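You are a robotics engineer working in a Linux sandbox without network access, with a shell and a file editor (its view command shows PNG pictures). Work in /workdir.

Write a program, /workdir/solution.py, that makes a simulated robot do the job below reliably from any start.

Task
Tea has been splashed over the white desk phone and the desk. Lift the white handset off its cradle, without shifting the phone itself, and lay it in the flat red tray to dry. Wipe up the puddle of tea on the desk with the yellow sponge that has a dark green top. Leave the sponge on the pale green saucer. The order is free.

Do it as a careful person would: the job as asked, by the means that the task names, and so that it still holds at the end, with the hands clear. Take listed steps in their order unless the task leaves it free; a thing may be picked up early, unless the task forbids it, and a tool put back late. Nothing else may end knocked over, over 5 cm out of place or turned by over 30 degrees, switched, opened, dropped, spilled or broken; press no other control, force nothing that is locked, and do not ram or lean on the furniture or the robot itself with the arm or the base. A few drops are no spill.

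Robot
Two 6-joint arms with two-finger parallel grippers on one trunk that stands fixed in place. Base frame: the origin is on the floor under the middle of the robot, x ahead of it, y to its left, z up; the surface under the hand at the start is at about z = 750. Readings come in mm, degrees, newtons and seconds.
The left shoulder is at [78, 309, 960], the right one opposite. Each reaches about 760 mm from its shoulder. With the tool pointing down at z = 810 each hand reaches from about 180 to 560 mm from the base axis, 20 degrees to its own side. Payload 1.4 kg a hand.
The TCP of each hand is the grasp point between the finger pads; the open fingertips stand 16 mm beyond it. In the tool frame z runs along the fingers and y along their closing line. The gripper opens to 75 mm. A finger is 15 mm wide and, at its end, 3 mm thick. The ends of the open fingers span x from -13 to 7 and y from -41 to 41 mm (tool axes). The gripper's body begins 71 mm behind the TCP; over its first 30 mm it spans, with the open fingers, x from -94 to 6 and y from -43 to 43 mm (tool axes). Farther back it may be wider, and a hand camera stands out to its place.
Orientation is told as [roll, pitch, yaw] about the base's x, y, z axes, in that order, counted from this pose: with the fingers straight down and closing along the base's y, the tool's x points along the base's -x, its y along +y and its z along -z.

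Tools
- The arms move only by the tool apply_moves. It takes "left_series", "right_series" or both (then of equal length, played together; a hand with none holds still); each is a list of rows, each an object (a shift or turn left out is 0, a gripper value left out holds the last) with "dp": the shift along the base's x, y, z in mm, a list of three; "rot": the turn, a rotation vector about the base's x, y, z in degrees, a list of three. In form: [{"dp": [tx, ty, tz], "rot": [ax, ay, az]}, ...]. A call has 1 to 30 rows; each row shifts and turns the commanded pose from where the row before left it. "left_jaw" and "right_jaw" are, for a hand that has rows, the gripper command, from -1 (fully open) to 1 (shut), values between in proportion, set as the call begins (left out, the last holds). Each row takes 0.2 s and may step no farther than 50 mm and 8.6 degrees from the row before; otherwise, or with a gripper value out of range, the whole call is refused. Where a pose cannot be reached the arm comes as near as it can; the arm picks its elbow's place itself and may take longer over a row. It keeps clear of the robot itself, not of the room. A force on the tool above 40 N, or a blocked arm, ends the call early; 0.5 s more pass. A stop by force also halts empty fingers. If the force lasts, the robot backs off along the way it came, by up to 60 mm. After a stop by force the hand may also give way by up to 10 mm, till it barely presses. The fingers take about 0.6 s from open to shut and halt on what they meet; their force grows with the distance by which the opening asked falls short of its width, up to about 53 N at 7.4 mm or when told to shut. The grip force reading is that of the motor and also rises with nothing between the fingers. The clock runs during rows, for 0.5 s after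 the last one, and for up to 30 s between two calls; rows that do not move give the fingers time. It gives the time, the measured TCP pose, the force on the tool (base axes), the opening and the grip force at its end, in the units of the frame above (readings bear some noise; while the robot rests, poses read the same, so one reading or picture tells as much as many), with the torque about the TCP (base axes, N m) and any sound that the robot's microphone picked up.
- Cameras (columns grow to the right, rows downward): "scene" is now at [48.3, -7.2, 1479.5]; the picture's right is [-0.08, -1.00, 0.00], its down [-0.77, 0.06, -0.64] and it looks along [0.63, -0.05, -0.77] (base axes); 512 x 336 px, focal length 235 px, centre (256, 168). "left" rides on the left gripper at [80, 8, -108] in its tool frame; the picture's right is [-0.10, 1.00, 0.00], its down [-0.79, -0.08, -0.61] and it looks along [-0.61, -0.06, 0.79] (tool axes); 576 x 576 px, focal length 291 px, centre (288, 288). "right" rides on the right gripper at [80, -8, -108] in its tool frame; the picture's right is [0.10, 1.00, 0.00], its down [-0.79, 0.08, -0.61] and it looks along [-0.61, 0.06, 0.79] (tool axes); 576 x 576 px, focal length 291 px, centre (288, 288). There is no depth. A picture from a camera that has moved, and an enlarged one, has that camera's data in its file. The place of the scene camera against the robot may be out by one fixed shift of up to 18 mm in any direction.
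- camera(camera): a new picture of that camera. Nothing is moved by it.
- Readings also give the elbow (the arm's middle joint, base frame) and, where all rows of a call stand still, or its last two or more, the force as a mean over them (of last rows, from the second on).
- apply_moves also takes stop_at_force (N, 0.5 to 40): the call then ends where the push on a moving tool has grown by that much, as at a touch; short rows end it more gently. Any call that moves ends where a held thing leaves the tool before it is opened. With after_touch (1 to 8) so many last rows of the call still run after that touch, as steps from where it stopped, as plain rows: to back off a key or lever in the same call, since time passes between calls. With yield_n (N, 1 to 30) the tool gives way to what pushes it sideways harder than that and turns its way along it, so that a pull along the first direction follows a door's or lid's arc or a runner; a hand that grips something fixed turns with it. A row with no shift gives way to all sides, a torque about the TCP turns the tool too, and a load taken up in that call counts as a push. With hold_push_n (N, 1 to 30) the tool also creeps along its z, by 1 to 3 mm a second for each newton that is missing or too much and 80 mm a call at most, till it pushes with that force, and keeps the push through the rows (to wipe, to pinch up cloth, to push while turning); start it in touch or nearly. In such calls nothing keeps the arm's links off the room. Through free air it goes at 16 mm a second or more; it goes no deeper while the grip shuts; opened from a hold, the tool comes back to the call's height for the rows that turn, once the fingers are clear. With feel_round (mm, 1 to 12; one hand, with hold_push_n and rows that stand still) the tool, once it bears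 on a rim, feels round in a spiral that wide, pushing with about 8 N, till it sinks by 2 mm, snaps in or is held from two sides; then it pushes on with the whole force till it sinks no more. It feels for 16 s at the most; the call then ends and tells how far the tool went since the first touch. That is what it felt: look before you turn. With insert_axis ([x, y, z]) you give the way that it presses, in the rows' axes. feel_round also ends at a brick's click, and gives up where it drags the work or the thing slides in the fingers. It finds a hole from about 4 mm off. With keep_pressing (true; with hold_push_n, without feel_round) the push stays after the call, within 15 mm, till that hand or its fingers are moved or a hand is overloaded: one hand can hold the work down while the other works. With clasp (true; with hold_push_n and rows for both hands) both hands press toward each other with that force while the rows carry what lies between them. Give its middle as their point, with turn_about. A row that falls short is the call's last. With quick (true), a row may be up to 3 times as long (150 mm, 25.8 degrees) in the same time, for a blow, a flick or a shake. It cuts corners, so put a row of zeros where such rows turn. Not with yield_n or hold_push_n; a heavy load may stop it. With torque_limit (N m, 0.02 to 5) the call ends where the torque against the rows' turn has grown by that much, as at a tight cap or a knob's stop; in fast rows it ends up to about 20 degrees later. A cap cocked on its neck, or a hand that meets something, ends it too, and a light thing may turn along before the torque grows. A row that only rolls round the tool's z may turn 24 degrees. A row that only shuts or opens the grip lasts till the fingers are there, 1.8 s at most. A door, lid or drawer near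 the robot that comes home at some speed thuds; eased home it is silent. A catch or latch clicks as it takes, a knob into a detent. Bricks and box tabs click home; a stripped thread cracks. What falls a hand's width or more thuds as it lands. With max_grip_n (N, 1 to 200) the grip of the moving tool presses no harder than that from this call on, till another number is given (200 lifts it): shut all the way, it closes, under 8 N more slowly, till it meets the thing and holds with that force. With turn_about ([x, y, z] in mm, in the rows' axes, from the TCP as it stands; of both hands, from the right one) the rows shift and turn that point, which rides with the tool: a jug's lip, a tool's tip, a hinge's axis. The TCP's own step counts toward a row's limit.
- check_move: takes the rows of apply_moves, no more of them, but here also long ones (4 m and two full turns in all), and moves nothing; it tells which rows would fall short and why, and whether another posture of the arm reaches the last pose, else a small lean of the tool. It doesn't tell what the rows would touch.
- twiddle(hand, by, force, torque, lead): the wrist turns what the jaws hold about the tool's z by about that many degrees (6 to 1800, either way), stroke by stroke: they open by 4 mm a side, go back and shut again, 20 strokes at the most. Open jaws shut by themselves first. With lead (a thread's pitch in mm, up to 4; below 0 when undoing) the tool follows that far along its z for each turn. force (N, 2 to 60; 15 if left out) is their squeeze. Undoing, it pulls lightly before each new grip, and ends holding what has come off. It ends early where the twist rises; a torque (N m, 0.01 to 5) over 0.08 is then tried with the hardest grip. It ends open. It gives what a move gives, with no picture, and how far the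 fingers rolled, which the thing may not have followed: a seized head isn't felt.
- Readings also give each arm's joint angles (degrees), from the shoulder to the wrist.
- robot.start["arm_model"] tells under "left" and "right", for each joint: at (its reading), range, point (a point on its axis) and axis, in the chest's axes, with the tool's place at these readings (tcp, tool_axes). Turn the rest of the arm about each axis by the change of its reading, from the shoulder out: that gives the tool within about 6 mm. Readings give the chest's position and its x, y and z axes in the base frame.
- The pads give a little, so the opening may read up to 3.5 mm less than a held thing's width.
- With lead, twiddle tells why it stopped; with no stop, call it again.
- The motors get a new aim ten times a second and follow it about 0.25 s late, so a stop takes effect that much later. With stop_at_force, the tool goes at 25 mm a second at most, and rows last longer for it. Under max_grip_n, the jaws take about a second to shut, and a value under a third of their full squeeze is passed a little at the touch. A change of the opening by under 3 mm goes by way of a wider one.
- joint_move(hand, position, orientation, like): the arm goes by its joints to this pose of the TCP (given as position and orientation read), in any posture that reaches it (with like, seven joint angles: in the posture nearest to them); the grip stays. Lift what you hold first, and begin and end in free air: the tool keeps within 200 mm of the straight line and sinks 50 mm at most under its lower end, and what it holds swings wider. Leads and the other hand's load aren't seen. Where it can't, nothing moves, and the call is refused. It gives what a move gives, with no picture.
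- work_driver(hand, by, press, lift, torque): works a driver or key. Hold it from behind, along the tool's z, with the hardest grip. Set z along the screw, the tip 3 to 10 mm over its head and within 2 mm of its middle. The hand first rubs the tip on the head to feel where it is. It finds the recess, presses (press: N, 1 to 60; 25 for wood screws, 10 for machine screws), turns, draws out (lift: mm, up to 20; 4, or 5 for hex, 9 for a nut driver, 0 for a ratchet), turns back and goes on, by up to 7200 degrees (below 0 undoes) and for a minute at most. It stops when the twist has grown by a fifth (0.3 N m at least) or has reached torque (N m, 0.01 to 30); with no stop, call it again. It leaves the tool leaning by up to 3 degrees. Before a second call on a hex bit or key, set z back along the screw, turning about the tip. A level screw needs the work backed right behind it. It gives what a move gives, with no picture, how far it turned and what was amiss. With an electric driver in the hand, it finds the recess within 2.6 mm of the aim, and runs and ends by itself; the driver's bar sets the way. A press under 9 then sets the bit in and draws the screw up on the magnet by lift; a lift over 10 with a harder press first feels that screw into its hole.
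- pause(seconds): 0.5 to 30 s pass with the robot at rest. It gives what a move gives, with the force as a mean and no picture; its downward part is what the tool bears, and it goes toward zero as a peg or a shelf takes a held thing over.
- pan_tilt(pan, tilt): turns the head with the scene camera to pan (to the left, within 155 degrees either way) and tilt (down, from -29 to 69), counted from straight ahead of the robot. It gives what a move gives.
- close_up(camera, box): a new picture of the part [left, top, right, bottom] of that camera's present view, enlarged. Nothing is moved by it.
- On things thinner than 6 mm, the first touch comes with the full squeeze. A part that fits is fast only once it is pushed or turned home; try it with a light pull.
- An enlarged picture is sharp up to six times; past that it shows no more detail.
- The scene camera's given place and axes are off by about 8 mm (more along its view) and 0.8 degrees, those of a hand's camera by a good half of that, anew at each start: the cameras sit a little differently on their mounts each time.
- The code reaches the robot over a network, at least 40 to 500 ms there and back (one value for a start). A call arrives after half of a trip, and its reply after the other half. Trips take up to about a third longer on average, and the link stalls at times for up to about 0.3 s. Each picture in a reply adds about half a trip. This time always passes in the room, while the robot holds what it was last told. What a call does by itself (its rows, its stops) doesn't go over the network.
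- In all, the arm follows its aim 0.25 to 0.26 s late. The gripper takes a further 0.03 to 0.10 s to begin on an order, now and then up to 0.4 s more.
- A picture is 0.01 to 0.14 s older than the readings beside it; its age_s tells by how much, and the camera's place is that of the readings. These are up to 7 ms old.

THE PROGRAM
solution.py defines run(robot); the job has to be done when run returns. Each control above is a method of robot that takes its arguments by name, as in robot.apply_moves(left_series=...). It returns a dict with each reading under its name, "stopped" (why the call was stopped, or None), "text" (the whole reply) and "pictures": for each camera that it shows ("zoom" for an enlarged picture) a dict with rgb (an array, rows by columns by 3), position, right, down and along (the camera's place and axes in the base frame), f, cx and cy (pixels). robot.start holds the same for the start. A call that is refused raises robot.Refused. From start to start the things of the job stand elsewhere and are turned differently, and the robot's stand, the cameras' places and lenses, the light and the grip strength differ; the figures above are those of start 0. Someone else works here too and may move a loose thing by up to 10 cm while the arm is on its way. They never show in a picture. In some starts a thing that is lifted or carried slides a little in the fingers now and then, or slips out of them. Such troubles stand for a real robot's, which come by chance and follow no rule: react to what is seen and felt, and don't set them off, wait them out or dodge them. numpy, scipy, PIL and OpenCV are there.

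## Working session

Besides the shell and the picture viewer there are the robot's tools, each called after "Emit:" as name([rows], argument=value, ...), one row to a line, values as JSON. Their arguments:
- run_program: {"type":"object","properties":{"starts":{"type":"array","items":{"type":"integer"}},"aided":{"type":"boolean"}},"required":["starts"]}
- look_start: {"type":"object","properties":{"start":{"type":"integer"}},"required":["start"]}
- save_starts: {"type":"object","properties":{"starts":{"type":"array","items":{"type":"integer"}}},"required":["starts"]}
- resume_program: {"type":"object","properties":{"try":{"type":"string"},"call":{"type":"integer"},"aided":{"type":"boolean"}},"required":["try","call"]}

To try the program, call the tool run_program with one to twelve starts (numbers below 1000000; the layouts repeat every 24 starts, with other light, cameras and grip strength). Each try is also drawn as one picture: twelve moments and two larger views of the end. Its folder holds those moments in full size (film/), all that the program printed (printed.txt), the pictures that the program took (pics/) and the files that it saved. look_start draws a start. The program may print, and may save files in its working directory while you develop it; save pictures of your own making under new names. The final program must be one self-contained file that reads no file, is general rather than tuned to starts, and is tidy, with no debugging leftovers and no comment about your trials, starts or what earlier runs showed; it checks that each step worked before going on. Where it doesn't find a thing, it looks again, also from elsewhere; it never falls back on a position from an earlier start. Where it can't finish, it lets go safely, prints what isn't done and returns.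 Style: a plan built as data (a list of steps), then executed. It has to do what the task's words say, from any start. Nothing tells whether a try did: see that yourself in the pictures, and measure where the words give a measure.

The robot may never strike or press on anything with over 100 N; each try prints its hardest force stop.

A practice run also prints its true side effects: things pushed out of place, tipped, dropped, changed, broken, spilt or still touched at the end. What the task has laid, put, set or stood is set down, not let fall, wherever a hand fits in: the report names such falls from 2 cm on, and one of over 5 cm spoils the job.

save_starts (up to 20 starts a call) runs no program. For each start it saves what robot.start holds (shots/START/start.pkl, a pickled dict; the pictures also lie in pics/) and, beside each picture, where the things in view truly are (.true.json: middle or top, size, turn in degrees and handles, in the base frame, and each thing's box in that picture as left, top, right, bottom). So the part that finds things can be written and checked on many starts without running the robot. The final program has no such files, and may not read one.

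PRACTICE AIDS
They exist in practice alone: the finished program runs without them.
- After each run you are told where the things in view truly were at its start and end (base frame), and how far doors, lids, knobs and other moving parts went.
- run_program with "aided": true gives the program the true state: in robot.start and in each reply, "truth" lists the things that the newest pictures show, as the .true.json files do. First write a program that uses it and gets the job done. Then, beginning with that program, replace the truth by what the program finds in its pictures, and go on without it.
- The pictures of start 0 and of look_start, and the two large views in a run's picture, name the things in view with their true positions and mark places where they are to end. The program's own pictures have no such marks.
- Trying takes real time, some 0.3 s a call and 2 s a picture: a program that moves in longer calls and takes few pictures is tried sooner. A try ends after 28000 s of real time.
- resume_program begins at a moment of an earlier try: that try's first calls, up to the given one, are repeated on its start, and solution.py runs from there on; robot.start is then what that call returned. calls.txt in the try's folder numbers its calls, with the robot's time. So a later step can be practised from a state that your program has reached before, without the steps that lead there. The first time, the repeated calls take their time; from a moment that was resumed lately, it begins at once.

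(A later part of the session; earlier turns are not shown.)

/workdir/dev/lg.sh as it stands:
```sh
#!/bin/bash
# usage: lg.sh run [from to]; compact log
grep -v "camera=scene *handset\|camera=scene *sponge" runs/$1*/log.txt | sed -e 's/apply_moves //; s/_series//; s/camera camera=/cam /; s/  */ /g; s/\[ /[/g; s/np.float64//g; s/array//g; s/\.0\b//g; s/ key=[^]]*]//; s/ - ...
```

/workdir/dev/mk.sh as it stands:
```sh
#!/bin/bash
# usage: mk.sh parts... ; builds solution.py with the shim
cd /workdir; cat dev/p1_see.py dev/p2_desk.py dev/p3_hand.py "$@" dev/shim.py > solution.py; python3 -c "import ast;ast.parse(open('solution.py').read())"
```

```bash
cd /workdir; cp -r dev /tmp/dev_backup_ctx3; bash dev/mk.sh dev/p4_job.py; echo ok
```

```text
ok
```

Emit:
run_program(starts=[1,2,3,4], aided=true)

```text
start 1: the program ran to its end; ended at 460 s after 284 calls; force stops 0; side effects: none; picture: runs/012_start1/film.png
truly, at the start (base frame, mm): cordless phone handset middle [569.0, 175.0, 811.0], turned -87.0 degrees; void card tray bed top [600.0, -170.0, 754.0], turned -90.0 degrees; sponge middle [466.0, -146.0, 766.0]; saucer middle [409.0, -453.0, 756.0], turned -31.0 degrees; white printer scanner lid middle [570.0, 508.0, 921.0], turned to -0.0 degrees (shut 0.0, open 80.0); white printer middle [568.0, 528.0, 841.0], turned -178.0 degrees; void card tray middle [600.0, -170.0, 756.0], turned -90.0 degrees; desk phone hash key middle [518.0, 55.0, 784.0], slid to -0.0 (shut 0.0, open 2.0); white printer cord middle [689.0, 308.0, 762.0]; desk phone nine key middle [537.0, 56.0, 788.0], slid to -0.0 (shut 0.0, open 2.0); desk phone zero key middle [517.0, 76.0, 783.0], slid to -0.0 (shut 0.0, open 2.0); desk phone six key middle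 [556.0, 57.0, 792.0], slid to -0.0 (shut 0.0, open 2.0); desk phone eight key middle [536.0, 77.0, 788.0], slid to -0.0 (shut 0.0, open 2.0); desk phone three key middle [575.0, 59.0, 797.0], slid to -0.0 (shut 0.0, open 2.0); desk phone star key middle [516.0, 97.0, 783.0], slid to -0.0 (shut 0.0, open 2.0); desk phone five key middle [555.0, 78.0, 792.0], slid to -0.0 (shut 0.0, open 2.0)
truly, at the end (base frame, mm): cordless phone handset middle [382.0, -47.0, 768.0], turned -89.0 degrees; void card tray bed top [594.0, -170.0, 754.0], turned -88.0 degrees; sponge middle [410.0, -458.0, 778.0]; saucer middle [409.0, -453.0, 756.0], turned -31.0 degrees; white printer scanner lid middle [570.0, 508.0, 921.0], turned to -0.0 degrees (shut 0.0, open 80.0); white printer middle [568.0, 528.0, 841.0], turned -178.0 degrees; gift box cord handle middle [422.0, -805.0, 891.0], turned to 138.0 degrees (shut -25.0, open 138.0)
truly, parts that move: white printer scanner lid turns from 0 (shut) to 80 (open) degrees: -0 at the start, -0 to -0 on the way, -0 at the end; desk phone hash key slides from 0 (shut) to 2 (open) mm: -0 at the start, -0 to -0 on the way, -0 at the end; desk phone nine key slides from 0 (shut) to 2 (open) mm: -0 at the start, -0 to -0 on the way, -0 at the end; desk phone zero key slides from 0 (shut) to 2 (open) mm: -0 at the start, -0 to -0 on the way, -0 at the end; desk phone six key slides from 0 (shut) to 2 (open) mm: -0 at the start, -0 to -0 on the way, -0 at the end; desk phone eight key slides from 0 (shut) to 2 (open) mm: -0 at the start, -0 to -0 on the way, -0 at the end; desk phone three key slides from 0 (shut) to 2 (open) mm: -0 at the start, -0 to -0 on the way, -0 at the end; desk phone star key slides from 0 (shut) to 2 (open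) mm: -0 at the start, -0 to -0 on the way, -0 at the end
Trouble in trying to lift the handset off its cradle: the left hand does not see what it was sent to
Trouble in trying to lay the handset in the tray: the right hand does not hold the handset (gap 0.1 mm)
Trouble in trying to lay the handset in the tray: the right hand does not see what it was sent to
Trouble in trying to lay the handset in the tray: the right hand does not see what it was sent to
Trouble in trying to lay the handset in the tray: the right hand does not see what it was sent to
Not done: lay the handset in the tray

start 2: the program ran to its end; ended at 366 s after 235 calls; force stops 0; side effects: none; picture: runs/012_start2/film.png
truly, at the start (base frame, mm): cordless phone handset middle [569.0, 275.0, 811.0], turned -87.0 degrees; void card tray bed top [600.0, -70.0, 754.0], turned -90.0 degrees; sponge middle [388.0, -154.0, 766.0]; saucer middle [393.0, -300.0, 756.0], turned 56.0 degrees; white printer scanner lid middle [570.0, 608.0, 921.0], turned to -0.0 degrees (shut 0.0, open 80.0); white printer middle [568.0, 628.0, 841.0], turned -178.0 degrees; void card tray middle [600.0, -70.0, 756.0], turned -90.0 degrees; desk phone star key middle [516.0, 197.0, 783.0], slid to -0.0 (shut 0.0, open 2.0); desk phone seven key middle [535.0, 198.0, 787.0], slid to -0.0 (shut 0.0, open 2.0); desk phone hash key middle [518.0, 155.0, 784.0], slid to -0.0 (shut 0.0, open 2.0); desk phone four key middle [553.0, 199.0, 791.0], slid to -0.0 (shut 0.0, open 2.0); white printer cord middle [689.0, 408.0, 762.0]; desk phone zero key middle [517.0, 176.0, 783.0], slid to -0.0 (shut 0.0, open 2.0); desk phone nine key middle [537.0, 156.0, 788.0], slid to -0.0 (shut 0.0, open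 2.0); desk phone one key middle [572.0, 201.0, 796.0], slid to -0.0 (shut 0.0, open 2.0); desk phone eight key middle [536.0, 177.0, 788.0], slid to -0.0 (shut 0.0, open 2.0)
truly, at the end (base frame, mm): cordless phone handset middle [607.0, -79.0, 772.0], turned 0.0 degrees; void card tray bed top [600.0, -70.0, 754.0], turned -90.0 degrees; sponge middle [388.0, 49.0, 766.0]; saucer middle [393.0, -300.0, 756.0], turned 56.0 degrees; white printer scanner lid middle [570.0, 608.0, 921.0], turned to -0.0 degrees (shut 0.0, open 80.0); white printer middle [568.0, 628.0, 841.0], turned -178.0 degrees; gift box middle [485.0, -706.0, 838.0], turned -91.0 degrees; desk phone star key middle [516.0, 197.0, 783.0], slid to -0.0 (shut 0.0, open 2.0); desk phone seven key middle [534.0, 198.0, 787.0], slid to -0.0 (shut 0.0, open 2.0); desk phone zero key middle [517.0, 176.0, 783.0], slid to -0.0 (shut 0.0, open 2.0); desk phone four key middle [553.0, 199.0, 791.0], slid to -0.0 (shut 0.0, open 2.0); desk phone eight key middle [536.0, 177.0, 788.0], slid to -0.0 (shut 0.0, open 2.0)
truly, parts that move: white printer scanner lid turns from 0 (shut) to 80 (open) degrees: -0 at the start, -0 to -0 on the way, -0 at the end; desk phone star key slides from 0 (shut) to 2 (open) mm: -0 at the start, -0 to -0 on the way, -0 at the end; desk phone seven key slides from 0 (shut) to 2 (open) mm: -0 at the start, -0 to -0 on the way, -0 at the end; desk phone hash key slides from 0 (shut) to 2 (open) mm: -0 at the start, -0 to -0 on the way, -0 at the end; desk phone four key slides from 0 (shut) to 2 (open) mm: -0 at the start, -0 to -0 on the way, -0 at the end; desk phone zero key slides from 0 (shut) to 2 (open) mm: -0 at the start, -0 to -0 on the way, -0 at the end;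 desk phone nine key slides from 0 (shut) to 2 (open) mm: -0 at the start, -0 to -0 on the way, -0 at the end; desk phone one key slides from 0 (shut) to 2 (open) mm: -0 at the start, -0 to -0 on the way, -0 at the end
Trouble in trying to leave the sponge on the saucer: the right hand does not see what it was sent to
Trouble in trying to leave the sponge on the saucer: the right hand does not see what it was sent to
Trouble in trying to leave the sponge on the saucer: the right hand does not see what it was sent to
Trouble in trying to leave the sponge on the saucer: the right hand does not see what it was sent to
Not done: leave the sponge on the saucer

start 3: the program ran to its end; ended at 380 s after 279 calls; force stops 1, the hardest at 40 N; side effects: none; picture: runs/012_start3/film.png
truly, at the start (base frame, mm): cordless phone handset middle [569.0, 225.0, 811.0], turned -87.0 degrees; void card tray bed top [600.0, -120.0, 754.0], turned -90.0 degrees; sponge middle [341.0, -88.0, 766.0]; saucer middle [324.0, -397.0, 756.0], turned -134.0 degrees; white printer scanner lid middle [570.0, 558.0, 921.0], turned to -0.0 degrees (shut 0.0, open 80.0); white printer middle [568.0, 578.0, 841.0], turned -178.0 degrees; void card tray middle [600.0, -120.0, 756.0], turned -90.0 degrees; desk phone hash key middle [518.0, 105.0, 784.0], slid to -0.0 (shut 0.0, open 2.0); desk phone nine key middle [537.0, 106.0, 788.0], slid to -0.0 (shut 0.0, open 2.0); desk phone zero key middle [517.0, 126.0, 783.0], slid to -0.0 (shut 0.0, open 2.0); desk phone six key middle [556.0, 107.0, 792.0], slid to -0.0 (shut 0.0, open 2.0); desk phone eight key middle [536.0, 127.0, 788.0], slid to -0.0 (shut 0.0, open 2.0); desk phone star key middle [516.0,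 147.0, 783.0], slid to -0.0 (shut 0.0, open 2.0); desk phone seven key middle [535.0, 148.0, 787.0], slid to -0.0 (shut 0.0, open 2.0); desk phone four key middle [553.0, 149.0, 791.0], slid to -0.0 (shut 0.0, open 2.0)
truly, at the end (base frame, mm): cordless phone handset middle [380.0, 1.0, 768.0], turned -84.0 degrees; void card tray bed top [600.0, -120.0, 754.0], turned -90.0 degrees; sponge middle [333.0, -400.0, 778.0]; saucer middle [324.0, -397.0, 756.0], turned -134.0 degrees; white printer scanner lid middle [570.0, 558.0, 921.0], turned to -0.0 degrees (shut 0.0, open 80.0); white printer middle [568.0, 578.0, 841.0], turned -178.0 degrees; gift box cord handle middle [422.0, -755.0, 891.0], turned to 138.0 degrees (shut -25.0, open 138.0); desk phone star key middle [516.0, 146.0, 783.0], slid to -0.0 (shut 0.0, open 2.0)
truly, parts that move: white printer scanner lid turns from 0 (shut) to 80 (open) degrees: -0 at the start, -0 to -0 on the way, -0 at the end; desk phone hash key slides from 0 (shut) to 2 (open) mm: -0 at the start, -0 to -0 on the way, -0 at the end; desk phone nine key slides from 0 (shut) to 2 (open) mm: -0 at the start, -0 to -0 on the way, -0 at the end; desk phone zero key slides from 0 (shut) to 2 (open) mm: -0 at the start, -0 to -0 on the way, -0 at the end; desk phone six key slides from 0 (shut) to 2 (open) mm: -0 at the start, -0 to -0 on the way, -0 at the end; desk phone eight key slides from 0 (shut) to 2 (open) mm: -0 at the start, -0 to -0 on the way, -0 at the end; desk phone star key slides from 0 (shut) to 2 (open) mm: -0 at the start, -0 to -0 on the way, -0 at the end; desk phone seven key slides from 0 (shut) to 2 (open) mm: -0 at the start, -0 to -0 on the way, -0 at the end
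Trouble in trying to lay the handset in the tray: the right hand does not see what it was sent to
Trouble in trying to lay the handset in the tray: the right hand does not see what it was sent to
Trouble in trying to lay the handset in the tray: the right hand was stopped: stopped in row 2 (right hand): the force on the tool passed its limit at 40 N (the readings are from after the stop); the commanded pose is now the measured one
Trouble in trying to lay the handset in the tray: the right hand does not see what it was sent to
Not done: lay the handset in the tray

start 4: the program ran to its end; ended at 230 s after 135 calls; force stops 0; side effects: none; picture: runs/012_start4/film.png
truly, at the start (base frame, mm): cordless phone handset middle [569.0, 225.0, 811.0], turned -87.0 degrees; void card tray bed top [600.0, -120.0, 754.0], turned -90.0 degrees; sponge middle [299.0, -159.0, 766.0]; saucer middle [361.0, -312.0, 756.0], turned -47.0 degrees; white printer scanner lid middle [570.0, 558.0, 921.0], turned to -0.0 degrees (shut 0.0, open 80.0); void card tray middle [600.0, -120.0, 756.0], turned -90.0 degrees; white printer middle [568.0, 578.0, 841.0], turned -178.0 degrees; desk phone star key middle [516.0, 147.0, 783.0], slid to -0.0 (shut 0.0, open 2.0); sales monitor signal lead middle [809.0, -247.0, 810.0]; desk phone seven key middle [535.0, 148.0, 787.0], slid to -0.0 (shut 0.0, open 2.0); desk phone zero key middle [517.0, 126.0, 783.0], slid to -0.0 (shut 0.0, open 2.0); desk phone four key middle [553.0, 149.0, 791.0], slid to -0.0 (shut 0.0, open 2.0); desk phone hash key middle [518.0, 105.0, 784.0], slid to -0.0 (shut 0.0, open 2.0)
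truly, at the end (base frame, mm): cordless phone handset middle [597.0, -124.0, 772.0], turned -1.0 degrees; void card tray bed top [600.0, -120.0, 754.0], turned -90.0 degrees; sponge middle [363.0, -315.0, 778.0]; saucer middle [361.0, -312.0, 756.0], turned -47.0 degrees; white printer scanner lid middle [570.0, 558.0, 921.0], turned to -0.0 degrees (shut 0.0, open 80.0); gift box cord handle middle [422.0, -755.0, 891.0], turned to 138.0 degrees (shut -25.0, open 138.0); white printer middle [568.0, 578.0, 841.0], turned -178.0 degrees
truly, parts that move: white printer scanner lid turns from 0 (shut) to 80 (open) degrees: -0 at the start, -0 to -0 on the way, -0 at the end; desk phone star key slides from 0 (shut) to 2 (open) mm: -0 at the start, -0 to -0 on the way, -0 at the end; desk phone seven key slides from 0 (shut) to 2 (open) mm: -0 at the start, -0 to -0 on the way, -0 at the end; desk phone zero key slides from 0 (shut) to 2 (open) mm: -0 at the start, -0 to -0 on the way, -0 at the end; desk phone four key slides from 0 (shut) to 2 (open) mm: -0 at the start, -0 to -0 on the way, -0 at the end; desk phone hash key slides from 0 (shut) to 2 (open) mm: -0 at the start, -0 to -0 on the way, -0 at the end; desk phone nine key slides from 0 (shut) to 2 (open) mm: -0 at the start, -0 to -0 on the way, -0 at the end; desk phone eight key slides from 0 (shut) to 2 (open) mm: -0 at the start, -0 to -0 on the way, -0 at the end
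```

```bash
cd /workdir; grep -n "=====\|!!!!!" runs/012_start1/log.txt; bash dev/lg.sh 012_start1 | grep -v check_move | sed -n 85,200p | cut -c1-170
```

```text
1:===== find the phone and the puddle
12:===== result True
13:===== wipe up the tea
62:===== result True
63:===== leave the sponge on the saucer
78:===== result True
79:===== lift the handset off its cradle
96:!!!!! Trouble in trying to lift the handset off its cradle: the left hand does not see what it was sent to
144:===== result True
145:===== lay the handset in the tray
187:!!!!! Trouble in trying to lay the handset in the tray: the right hand does not hold the handset (gap 0.1 mm)
233:!!!!! Trouble in trying to lay the handset in the tray: the right hand does not see what it was sent to
301:!!!!! Trouble in trying to lay the handset in the tray: the right hand does not see what it was sent to
368:!!!!! Trouble in trying to lay the handset in the tray: the right hand does not see what it was sent to
386:===== result False
387:!!!!! Not done: lay the handset in the tray
64 left=2r [32.9 -11.5 -40.4] [569.1 179.3 883.3] [0.8 27.8 0.4] gap75.2 f0.1
65 left=4r [0 0 -22] [569.4 178.4 866.1] [0.7 28.1 0.4] gap75.2 f0
66 cam left
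 find_phone None
!!!!! Trouble in trying to lift the handset off its cradle: the left hand does not see what it was sent to
67 left=1r [0 0 0] left_jaw=-1 [569.3 178.4 865.9] [0.6 28 0.4] gap75.2 f0.1
68 left=6r [0 0 60] [566.1 179.4 904.8] [0.7 26.2 1 ] gap75.2 f0.1
69 right=1r [0 0 0] right_jaw=-1 [226.2 -420.3 1009.7] [-20.5 0.1 0.2] gap75.1 f0
70 left=15r [-337.9 241.6 93.1] [229.2 416.8 1009 ] [19.8 0.1 0.3] gap75.2 f0.1
72 close_up camera=scene box=[96, 103, 439, 278]
 find_phone (([552.8, 80.5, 750 ]), (3.1))
 find_thing sponge (([413.8, -469.2, 750 ]), (-3.4))
 find_thing saucer None
 find_thing tray (([602.4, -170.9, 750 ]), (89.3))
 find_thing handset None
73 left=8r [70 -246.4 -50 ] [296.9 176.3 961.5] [3.2 9.6 0.1] gap75.2 f0.1
74 left=7r [233.5 16.3 -27.8] [529.5 189.1 936.5] [2.7 27.3 -0.5] gap75.2 f0
75 left=4r [0 0 -22] [535.7 187.9 917.9] [2.7 28.1 -0.7] gap75.2 f0
76 cam left
 find_phone (([545.3, 84.6, 746.4]), (0.2))
77 left=2r [33 -11.2 -32.1] [564.6 179 882.3] [0.7 27.3 0.4] gap75.2 f0.1
78 left=4r [0 0 -22] [569 177.8 865.2] [0.6 28.1 0.3] gap75.2 f0
79 cam left
 find_phone (([542.9, 81.2, 748.5]), (-0.1))
80 left=1r [-2.3 -4.6 22.7] [562.3 176.9 872.4] [0.1 26.2 0.5] gap75.2 f0
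81 left=4r [0 0 -22] [565.3 174.2 862.8] [-0.1 27.5 0.3] gap75.2 f0
82 cam left
 find_phone (([543.5, 81.9, 747.2]), (-0.7))
83 left=6r [3 -0.6 -36.3] [570.1 173.5 829.4] [-0.5 28.4 0 ] gap75.2 f0.1
84 left=3r [0 0 0] max_grip_n=30 left_jaw=1 [569.1 173.1 824.7] [-0.7 28.2 -0.2] gap35.6 f25.5
85 left=4r [0 0 31] [567 173.5 838.8] [-0.7 26.9 0.1] gap35.6 f25.9
86 left=3r [0 0 16.9] [560.5 174.9 851.9] [-0.7 25.4 0.5] gap35.6 f26
87 left=10r [-195 2.2 -15 ] [369.7 178.4 848.3] [-1.1 13.9 0.6] gap35.6 f26.3
88 left=2r [0 0 -38.3] [370.8 178.3 816 ] [-0.9 14.8 0.2] gap35.6 f25.8
89 left=12r [13.4 -224.5 0 ] [384.6 -45.6 813.8] [2.8 14.7 0 ] gap35.6 f25.9
90 left=1r [-1.1 -0.1 0.9] [384.2 -45.6 815.5] [2.7 14.6 0.1] gap35.6 f26.1
91 left=4r [0 0 -22] [385.1 -47.8 798.2] [2.7 14.7 -0.1] gap35.6 f26.1
92 left=3r [0.5 -1 -17.2] [386.2 -49.3 786.3] [2.8 14.9 -0.2] gap35.6 f25.9
93 left=1r [0 0 0] left_jaw=-0.8826666666666665 [386.7 -48.8 786.7] [2.8 14.8 -0.2] gap70.5 f0
94 left=6r [0 0 45] [383.3 -47.1 813.1] [3.1 14.1 1 ] gap70.5 f0.1
95 left=3r [0 0 18.6] [383.2 -48.7 831 ] [3.2 14 1.1] gap70.5 f0.1
96 left=1r [0 0 0] left_jaw=-1 [382.9 -48.5 831.2] [3.1 13.9 1.2] gap74.4 f0
97 left=20r [-155 469.9 169.7] [227.8 417.2 1007.6] [20 0 0.2] gap74.4 f0.1
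99 close_up camera=scene box=[96, 103, 439, 278]
 find_phone (([552.6, 81 , 750 ]), (2.9))
 find_thing sponge (([413.7, -469.4, 750 ]), (-3.2))
 find_thing saucer None
 find_thing tray (([602.3, -170.9, 750 ]), (89.3))
 find_thing handset (([394.5, -42.2, 750 ]), (6.7))
===== result True
===== lay the handset in the tray
102 close_up camera=scene box=[230, 101, 338, 187]
 find_thing handset None
104 close_up camera=scene box=[96, 103, 439, 278]
 find_phone (([552.7, 81 , 750 ]), (2.9))
 find_thing sponge (([413.8, -469.3, 750 ]), (-3.6))
 find_thing saucer None
 find_thing tray (([602.5, -170.9, 750 ]), (89.4))
 find_thing handset (([394.6, -42.2, 750 ]), (6.8))
107 right=12r [129.8 354.4 -120.9] [354.9 -69.8 889.4] [7.1 24.4 0.4] gap75.1 f0.2
108 right=4r [0 0 -22] [359.2 -66.2 870.7] [7 25 0.8] gap75.1 f0.1
109 cam right
 find_thing handset (([403 , -49.9, 740.1]), (7))
110 right=2r [39.9 15.8 -40.6] [394.6 -51.9 829.2] [7 24.4 -0.4] gap75.1 f0
111 right=4r [0 0 -22] [399.7 -49.1 810.3] [7 25.1 -0.1] gap75.1 f0.2
112 cam right
 find_thing handset (([408.2, -146.7, 751.8]), (5.8))
113 right=3r [4.5 -98.1 31.5] [405.3 -150.2 835.4] [5.6 24.7 -0.4] gap75.1 f0
114 right=4r [0 0 -22] [405.2 -150.7 817 ] [5.6 25.1 -0.2] gap75.1 f0.1
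115 cam right
 find_thing handset (([403.1, -139.8, 743.9]), (5.1))
116 right=1r [-6.1 10.5 16.9] [393.1 -142.4 821.5] [5.4 23.4 -0.5] gap75.1 f0
117 right=4r [0 0 -22] [398.2 -139 811.5] [5.4 24.9 0.2] gap75.1 f0.1
118 cam right
 find_thing handset (([407.7, -135.6, 744.2]), (5.3))
119 right=1r [5.5 3 22.7] [397.2 -139.1 822.7] [5.4 23.5 -0.4] gap75.1 f0.1
120 right=4r [0 0 -22] [403.2 -135.1 811.8] [5.4 24.9 0.2] gap75.1 f0
121 cam right
 find_thing handset (([403.1, -135.9, 745.2]), (5.2))
122 right=6r [-4.1 -1.2 -36.6] [400.1 -135.5 776.2] [5.1 25.1 -0 ] gap75.1 f0.1
123 right=3r [0 0 0] max_grip_n=30 right_jaw=1 [399.6 -136.8 774.2] [4.9 25.1 -0.4] gap36.1 f25.3
124 right=4r [0 0 31] [392.3 -140.9 793.4] [4.9 23 -1.2] gap36.1 f25.7
125 right=2r [0 0 11.8] [391.3 -141 803.6] [5 23 -1.2] gap36.1 f25.9
129 right=14r [203 -39.4 -1.8] [596.8 -174.4 813.2] [87.4 24.8 -7.5] gap0.1 f0.2 STOP stopped in row 14 (right hand): the held thing left the tool; the commanded pose is 
130 right=4r [0 0 0] [596.4 -174.2 812.4] [87.2 24.8 -7.4] gap0.1 f0
!!!!! Trouble in trying to lay the handset in the tray: the right hand does not hold the handset (gap 0.1 mm)
131 left=1r [0 0 0] left_jaw=-1 [228.5 418.6 1008.4] [20.1 -0 0.2] gap74.4 f0.2
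132 right=1r [0 0 0] right_jaw=-1 [596.5 -174.6 812.2] [87.1 24.8 -7.4] gap74.8 f0
133 right=6r [0 0 60] [597.8 -174 875.7] [87.1 25 -7.9] gap74.8 f0.1
134 right=21r [-366.8 -245.6 136.8] [231.6 -418.6 1015.3] [-20 0.1 -0.8] gap74.8 f0.2
136 close_up camera=scene box=[230, 101, 338, 187]
 find_thing handset (([547.5, -169.3, 754 ]), (48.2))
 find_thing tray (([602.2, -170.7, 750 ]), (88.9))
138 close_up camera=scene box=[96, 103, 439, 278]
 find_phone (([552.7, 81 , 750 ]), (2.9))
 find_thing sponge (([413.9, -469.3, 750 ]), (-3.4))
 find_thing saucer None
 find_thing tray (([602.3, -170.9, 750 ]), (89.1))
 find_thing handset (([550.4, -170 , 750 ]), (48.2))
141 right=14r [279.4 237.5 -120.2] [506.5 -185.4 898.7] [47.2 24.2 -1.1] gap74.8 f0.1
142 right=4r [0 0 -22] [511.6 -182.9 880.4] [47.4 25.1 -1.7] gap74.8 f0
143 cam right
 find_thing handset (([550.5, -158.2, 742.3]), (51.2))
144 right=2r [36.4 21.6 -48.1] [543.8 -163.6 827.2] [51.3 24.5 0.5] gap74.8 f0
145 right=4r [0 0 -22] [549 -161.7 811.4] [51.4 25.1 -0.1] gap74.8 f0.1
146 cam right
 find_thing handset (([543.9, -160.7, 745.3]), (51.2))
147 right=1r [-7.6 -2.1 23.9] [537.2 -164.3 819.2] [51.3 24 0.8] gap74.8 f0.1
148 right=4r [0 0 -22] [542.5 -163 813.9] [51.2 25.3 -0.2] gap74.8 f0.1
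149 cam right
 find_thing handset (([548.3, -157.7, 742.9]), (51.1))
150 right=6r [3.3 2.2 -41 ] [544.4 -161 770.6] [51.4 24.8 0.4] gap74.8 f0
151 right=3r [0 0 0] max_grip_n=30 right_jaw=1 [544.5 -161.1 769.2] [51.3 24.8 0.4] gap36 f26.2
152 right=4r [0 0 31] [533.9 -163.6 779 ] [51.2 22.7 2 ] gap36 f25.9
153 right=3r [0 0 21.2] [533.9 -163.6 800.2] [51.2 22.7 2 ] gap36 f25.4
157 right=7r [60.8 -14.1 3.3] [597.7 -173.9 817.5] [88.8 24.7 -7.9] gap36 f26.5
```

View /workdir/runs/012_start1/film.png

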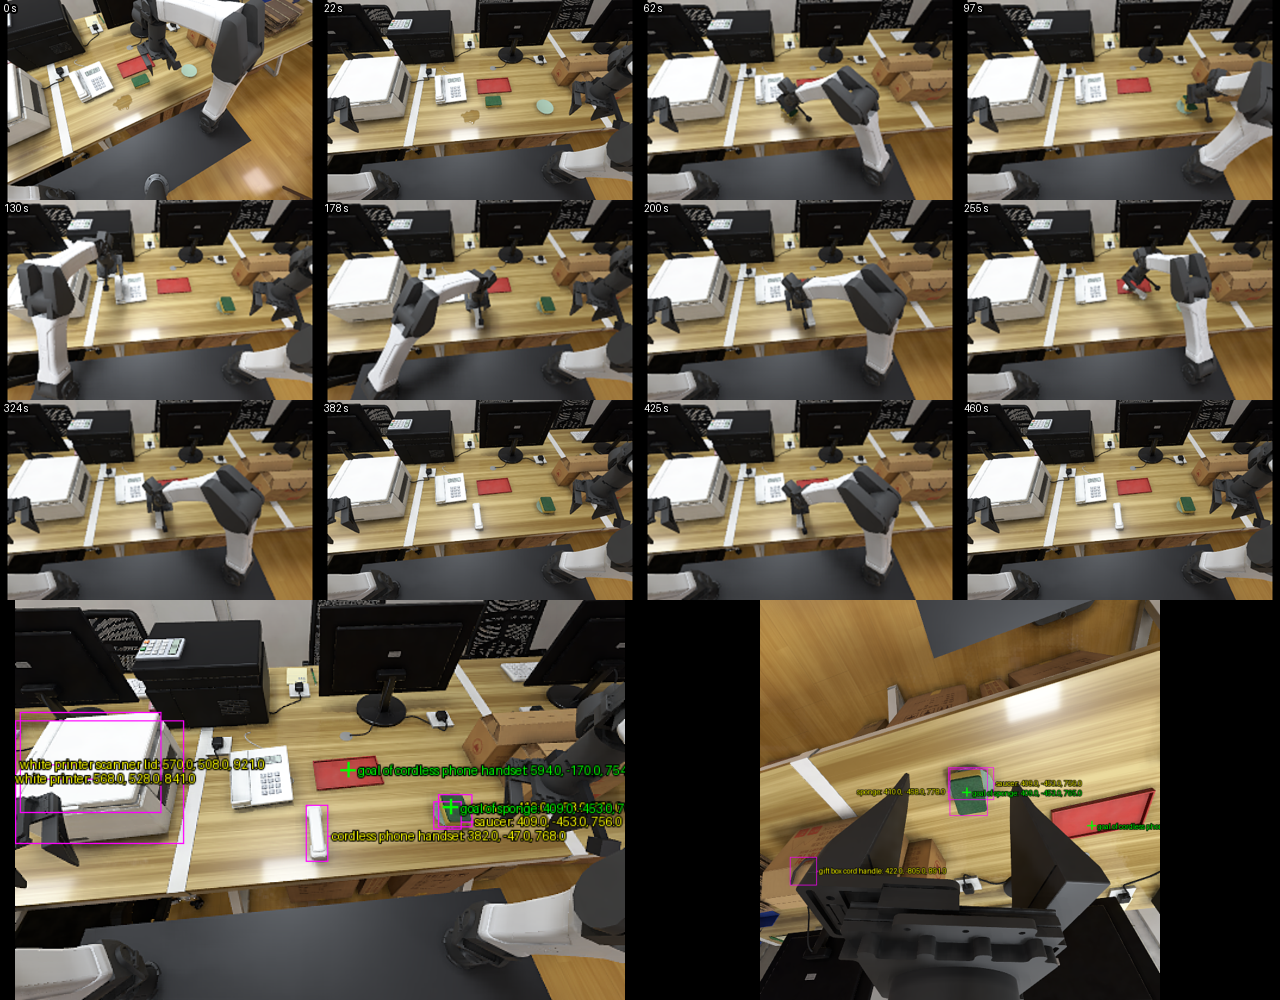

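```bash
cd /workdir; bash dev/lg.sh 012_start1 | grep -v check_move | sed -n 200,225p | cut -c1-170; ls runs/012_start1/pics | grep png | tr '\n' ' '; for s in 2 3; do echo; echo START $s; grep -n -B4 "!!!!!" runs/012_start$s/log.txt | cut -c1-200 | head -40; done
```

```text
157 right=7r [60.8 -14.1 3.3] [597.7 -173.9 817.5] [88.8 24.7 -7.9] gap36 f26.5
158 right=1r [-4.3 -0 7.7] [595.2 -173.3 824.8] [89.3 24.3 -6.6] gap35.7 f26.3
159 right=4r [0 0 -22] [596.5 -173.4 808 ] [89.4 24.3 -6.8] gap35.7 f26.9
160 cam right
 find_thing tray (([596.8, -174.8, 747.4]), (93.5))
161 right=2r [0.5 -5.4 25.4] [595 -179.1 822.2] [93.5 24.6 -6.8] gap35.7 f26
162 right=4r [0 0 -22] [596.3 -179.1 807.3] [93.5 24.6 -7.5] gap35.7 f26.7
163 cam right
 find_thing tray None
!!!!! Trouble in trying to lay the handset in the tray: the right hand does not see what it was sent to
164 left=1r [0 0 0] left_jaw=-1 [228.5 418.6 1008.4] [20.1 -0 0.2] gap74.4 f0.1
165 right=2r [0 0 15] [594.7 -179.5 814.5] [93.4 24.6 -6.9] gap35.7 f25.9
166 right=15r [-213.4 132.5 -8.1] [384.5 -49.4 808.1] [3 23.9 -0.9] gap35.7 f26.2
167 right=1r [2.2 -1.1 2.8] [385.9 -50.3 810.2] [3 24.2 -1 ] gap35.7 f26.5
168 right=4r [0 0 -22] [386.3 -49.7 798.4] [3 24.8 -0.9] gap35.7 f26.2
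169 right=4r [-1.2 2 -22.4] [386.2 -48.3 776.3] [3.1 25.2 -0.5] gap35.7 f26
170 right=1r [0 0 -5] [386.5 -48.2 771 ] [3.1 25.2 -0.5] gap35.7 f26.2
171 right=1r [0 0 -5] [386.8 -47.7 767.6] [3.1 25.2 -0.5] gap35.7 f26.1
172 right=1r [0 0 0] right_jaw=-0.8853333333333333 [389.1 -45.7 767.9] [3 25.9 0.1] gap70.7 f0.1
173 right=6r [0 0 45] [385.3 -48.8 802.4] [3.2 25.1 -0.5] gap70.7 f0.1
174 right=2r [0 0 10.5] [384.6 -48.5 812.2] [3.1 24.9 -0.5] gap70.7 f0.1
175 right=1r [0 0 0] right_jaw=-1 [385.1 -48.2 813.5] [3.2 24.8 -0.6] gap74.9 f0
176 right=1r [0 0 0] right_jaw=-1 [385.1 -48.1 813.6] [3.2 24.8 -0.6] gap74.9 f0.1
177 right=6r [0 0 60] [386.8 -48 872.5] [3.2 25.1 -0.5] gap74.9 f0
178 right=18r [-156 -373.1 136.1] [230.2 -419.9 1016.6] [-20 0.2 -0.9] gap74.9 f0
180 close_up camera=scene box=[230, 101, 338, 187]
000_left.png 000_right.png 000_scene.png 005_scene.png 006_zoom.png 009_right.png 012_scene.png 013_zoom.png 014_scene.png 015_zoom.png 020_right.png 024_right.png 058_scene.png 059_zoom.png 063_right.png 071_scene.png 072_zoom.png 073_scene.png 074_zoom.png 079_left.png 083_left.png 089_scene.png 090_zoom.png 095_left.png 098_left.png 102_left.png 121_scene.png 122_zoom.png 124_scene.png 125_zoom.png 126_scene.png 127_zoom.png 132_right.png 136_right.png 139_right.png 142_right.png 146_right.png 162_scene.png 163_zoom.png 164_scene.png 165_zoom.png 170_right.png 174_right.png 177_right.png 189_right.png 192_right.png 210_scene.png 211_zoom.png 212_scene.png 213_zoom.png 218_right.png 221_right.png 224_right.png 228_right.png 231_right.png 234_right.png 237_right.png 249_right.png 266_scene.png 267_zoom.png 268_scene.png 269_zoom.png 274_right.png 277_right.png 280_right.png 284_right.png 287_right.png 290_right.png 293_right.png 305_right.png 321_scene.png 322_zoom.png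 
START 2
64-47 apply_moves right_series=9r [  17.  -173.7   22.4] -> t88.0 [ 376.  -294.   825.8] [ 0.7 26.  -0.3] F[0.7, 1.0, -2.9] gap38.2 f6.6
65-48 apply_moves right_series=4r [  0.   0. -22.] -> t89.5 [ 382.1 -294.9  813.5] [ 0.6 27.2 -0.3] F[0.1, 1.3, 1.1] gap38.2 f7.0
66-49 camera camera=right handset=[569.0, 275.0, 811.0] y-87.0 t13 sponge=[385.0, -294.0, 794.0] top816.0 saucer=[393.0, -300.0, 756.0] tray=[600.0, -70.0, 756.0] y-90.0 t0
67-      find_thing saucer None
68:!!!!! Trouble in trying to leave the sponge on the saucer: the right hand does not see what it was sent to
--
110-82 apply_moves right_series=18r [   0.1 -353.6    7.8] -> t141.9 [ 380.3 -294.4  830.6] [ 0.9 26.8 -0.3] F[3.1, 1.3, -0.6] gap37.8 f7.6
111-83 apply_moves right_series=4r [  0.   0. -22.] -> t143.3 [ 382.8 -294.8  813.6] [ 0.8 27.8 -0.4] F[0.8, 0.7, 1.6] gap37.8 f6.9
112-84 camera camera=right handset=[569.0, 275.0, 811.0] y-87.0 t13 sponge=[384.0, -294.0, 794.0] top815.0 saucer=[393.0, -300.0, 756.0] tray=[600.0, -70.0, 756.0] y-90.0 t0
113-      find_thing saucer None
114:!!!!! Trouble in trying to leave the sponge on the saucer: the right hand does not see what it was sent to
--
156-116 apply_moves right_series=18r [   1.5 -351.8   10.9] -> t193.6 [ 381.8 -295.2  830.2] [ 0.8 26.6 -0.7] F[2.6, 1.6, 0.4] gap41.6 f6.5
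157-117 apply_moves right_series=4r [  0.   0. -22.] -> t195.1 [ 383.3 -295.7  814.1] [ 0.8 27.5 -0.7] F[-1.0, 0.9, 0.6] gap41.6 f6.2
158-118 camera camera=right handset=[569.0, 275.0, 811.0] y-87.0 t13 sponge=[385.0, -295.0, 797.0] top817.0 saucer=[393.0, -300.0, 756.0] tray=[600.0, -70.0, 756.0] y-90.0 t0
159-      find_thing saucer None
160:!!!!! Trouble in trying to leave the sponge on the saucer: the right hand does not see what it was sent to
--
203-151 apply_moves right_series=18r [   1.4 -353.5   10.4] -> t246.9 [ 381.9 -296.5  830.3] [ 0.7 26.8 -1.1] F[4.9, 1.6, -0.7] gap41.4 f6.7
204-152 apply_moves right_series=4r [  0.   0. -22.] -> t248.3 [ 383.3 -296.8  814. ] [ 0.5 27.8 -0.9] F[-0.5, 0.3, 1.5] gap41.4 f6.8
205-153 camera camera=right handset=[569.0, 275.0, 811.0] y-87.0 t13 sponge=[386.0, -297.0, 797.0] top817.0 saucer=[393.0, -300.0, 756.0] tray=[600.0, -70.0, 756.0] y-90.0 t0
206-      find_thing saucer None
207:!!!!! Trouble in trying to leave the sponge on the saucer: the right hand does not see what it was sent to
--
223-169 close_up camera=scene box=[174, 144, 279, 242] handset=[569.0, 275.0, 811.0] y-87.0 t13 sponge=[388.0, 49.0, 766.0] top782.0 saucer=[393.0, -300.0, 756.0]
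224-      find_thing sponge (array([376.6,  64.4, 762. ]), np.float64(3.0))
225-      saucer_offset  inf
226-===== result False
227:!!!!! Not done: leave the sponge on the saucer

START 3
178-127 apply_moves right_series=3r [11.2 -7.  42.5] -> t186.3 [ 607.1 -117.9  847.1] [ 90.1  24.7 -12.9] F[1.7, 0.1, -0.7] gap36.5 f28.1
179-128 apply_moves right_series=4r [  0.   0. -22.] -> t187.8 [ 607.9 -118.   824.4] [ 90.1  24.6 -12.7] F[5.6, 2.1, 0.0] gap36.5 f28.3
180-129 camera camera=right handset=[603.0, -122.0, 813.0] y2.0 t5 sponge=[333.0, -400.0, 778.0] top794.0 saucer=[324.0, -397.0, 756.0] tray=[600.0, -120.0, 756.0] y-90.0 t0 key=[554.0, 128.0, 792.0]
181-      find_thing tray None
182:!!!!! Trouble in trying to lay the handset in the tray: the right hand does not see what it was sent to
--
238-174 apply_moves right_series=3r [11.8 -4.6 46.4] -> t243.9 [ 608.3 -115.8  849.5] [ 89.8  24.9 -13. ] F[-14.7, -3.1, -3.3] gap36.2 f27.6
239-175 apply_moves right_series=4r [  0.   0. -22.] -> t245.4 [ 606.8 -116.4  824.1] [ 89.9  24.7 -12.1] F[5.4, 1.0, -0.9] gap36.2 f27.2
240-176 camera camera=right handset=[601.0, -122.0, 814.0] y1.0 t5 sponge=[333.0, -400.0, 778.0] top794.0 saucer=[324.0, -397.0, 756.0] tray=[600.0, -120.0, 756.0] y-90.0 t0 key=[554.0, 128.0, 792.0]
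241-      find_thing tray None
242:!!!!! Trouble in trying to lay the handset in the tray: the right hand does not see what it was sent to
--
292-217 camera camera=right handset=[587.0, -109.0, 777.0] y0.0 t3 sponge=[333.0, -400.0, 778.0] top794.0 saucer=[324.0, -397.0, 756.0] tray=[600.0, -120.0, 756.0] y-90.0 t0 key=[554.0, 128.0, 792.0]
293-      find_thing tray (array([638.4, -47. , 750. ]), np.float64(88.1))
294-218 apply_moves right_series=4r [32.3 43.7 38.9] -> t300.1 [594.5 -95.7 791.8] [89.  23.5 -6.4] F[-1.2, -1.3, -1.0] gap35.6 f25.9 STOP stopped in row 2 (right hand): the force on the tool passed i
295-219 apply_moves right_series=4r [0. 0. 0.] -> t301.5 [588.2 -97.6 779.8] [89.1 22.7 -4.5] F[13.0, 3.1, -1.3] gap35.6 f26.1 TEXT stops so far: 1, the hardest at 40 N
296:!!!!! Trouble in trying to lay the handset in the tray: the right hand was stopped: stopped in row 2 (right hand): the force on the tool passed its limit at 40 N (the readings are from after the s
--
347-260 apply_moves right_series=3r [12.9 -6.2 49.2] -> t354.6 [ 609.9 -116.6  855.9] [ 89.2  25.2 -13.7] F[-14.2, -3.8, -3.7] gap36.0 f28.1 TEXT stops so far: 1, the hardest at 40 N
348-261 apply_moves right_series=4r [  0.   0. -22.] -> t356.0 [ 611.  -116.7  834.5] [ 89.3  25.  -13.3] F[-0.5, 0.8, 0.0] gap36.0 f28.2 TEXT stops so far: 1, the hardest at 40 N
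349-262 camera camera=right handset=[606.0, -122.0, 824.0] y1.0 t6 sponge=[333.0, -400.0, 778.0] top794.0 saucer=[324.0, -397.0, 756.0] tray=[600.0, -120.0, 756.0] y-90.0 t0 key=[554.0, 128.0, 792.0]
350-      find_thing tray None
351:!!!!! Trouble in trying to lay the handset in the tray: the right hand does not see what it was sent to
--
367-278 camera camera=scene handset=[380.0, 1.0, 768.0] y-84.0 t0 sponge=[333.0, -400.0, 778.0] top794.0 saucer=[324.0, -397.0, 756.0]
368-279 close_up camera=scene box=[221, 108, 312, 183] handset=[380.0, 1.0, 768.0] y-84.0 t0 sponge=[333.0, -400.0, 778.0] top794.0 saucer=[324.0, -397.0, 756.0]
369-      find_thing handset None
370-===== result False
371:!!!!! Not done: lay the handset in the tray
```

```bash
cd /workdir; ls runs/012_start2/pics | grep right.png | tr '\n' ' '; echo; ls runs/012_start3/pics | grep right.png | tr '\n' ' '; cat dev/m.py | head -30; head -5 runs/012_start3/calls.txt
```

```text
000_right.png 009_right.png 020_right.png 023_right.png 061_right.png 088_right.png 091_right.png 095_right.png 103_right.png 127_right.png 131_right.png 134_right.png 142_right.png 167_right.png 170_right.png 174_right.png 182_right.png 240_right.png 243_right.png 257_right.png 260_right.png 
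000_right.png 009_right.png 019_right.png 022_right.png 059_right.png 063_right.png 124_right.png 128_right.png 131_right.png 134_right.png 148_right.png 151_right.png 176_right.png 179_right.png 183_right.png 186_right.png 199_right.png 202_right.png 227_right.png 230_right.png 243_right.png 246_right.png 272_right.png 275_right.png 278_right.png 291_right.png 294_right.png import sys,cv2,numpy as np,glob,os
# usage: m.py out cols size files...
out,cols,size=sys.argv[1],int(sys.argv[2]),int(sys.argv[3])
ims=[]
for f in sys.argv[4:]:
    im=cv2.imread(f); k=size/im.shape[1]; im=cv2.resize(im,None,fx=k,fy=k,interpolation=cv2.INTER_AREA if k<1 else cv2.INTER_CUBIC)
    p=f.split('/'); lab=(p[1].split('_',1)[-1]+' ' if len(p)>2 else '')+p[-1][:-4]
    cv2.putText(im,lab,(3,14),0,0.45,(0,0,255),1); ims.append(im)
H=max(i.shape[0] for i in ims)
ims=[cv2.copyMakeBorder(i,0,H-i.shape[0],0,size-i.shape[1],0) for i in ims]
while len(ims)%cols: ims.append(np.zeros_like(ims[0]))
cv2.imwrite(out,np.vstack([np.hstack(ims[i:i+cols]) for i in range(0,len(ims),cols)]))
1 2.7 s apply_moves
2 6.3 s apply_moves
3 7.5 s pan_tilt
4 7.7 s camera
5 7.8 s close_up
```

```bash
cd /workdir; python3 dev/m.py dev/a.png 3 420 runs/012_start1/pics/{189,192,083}_*t.png runs/012_start2/pics/061_right.png runs/012_start3/pics/{148,151,243,246,059}_right.png
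```

```text
(no output)
```

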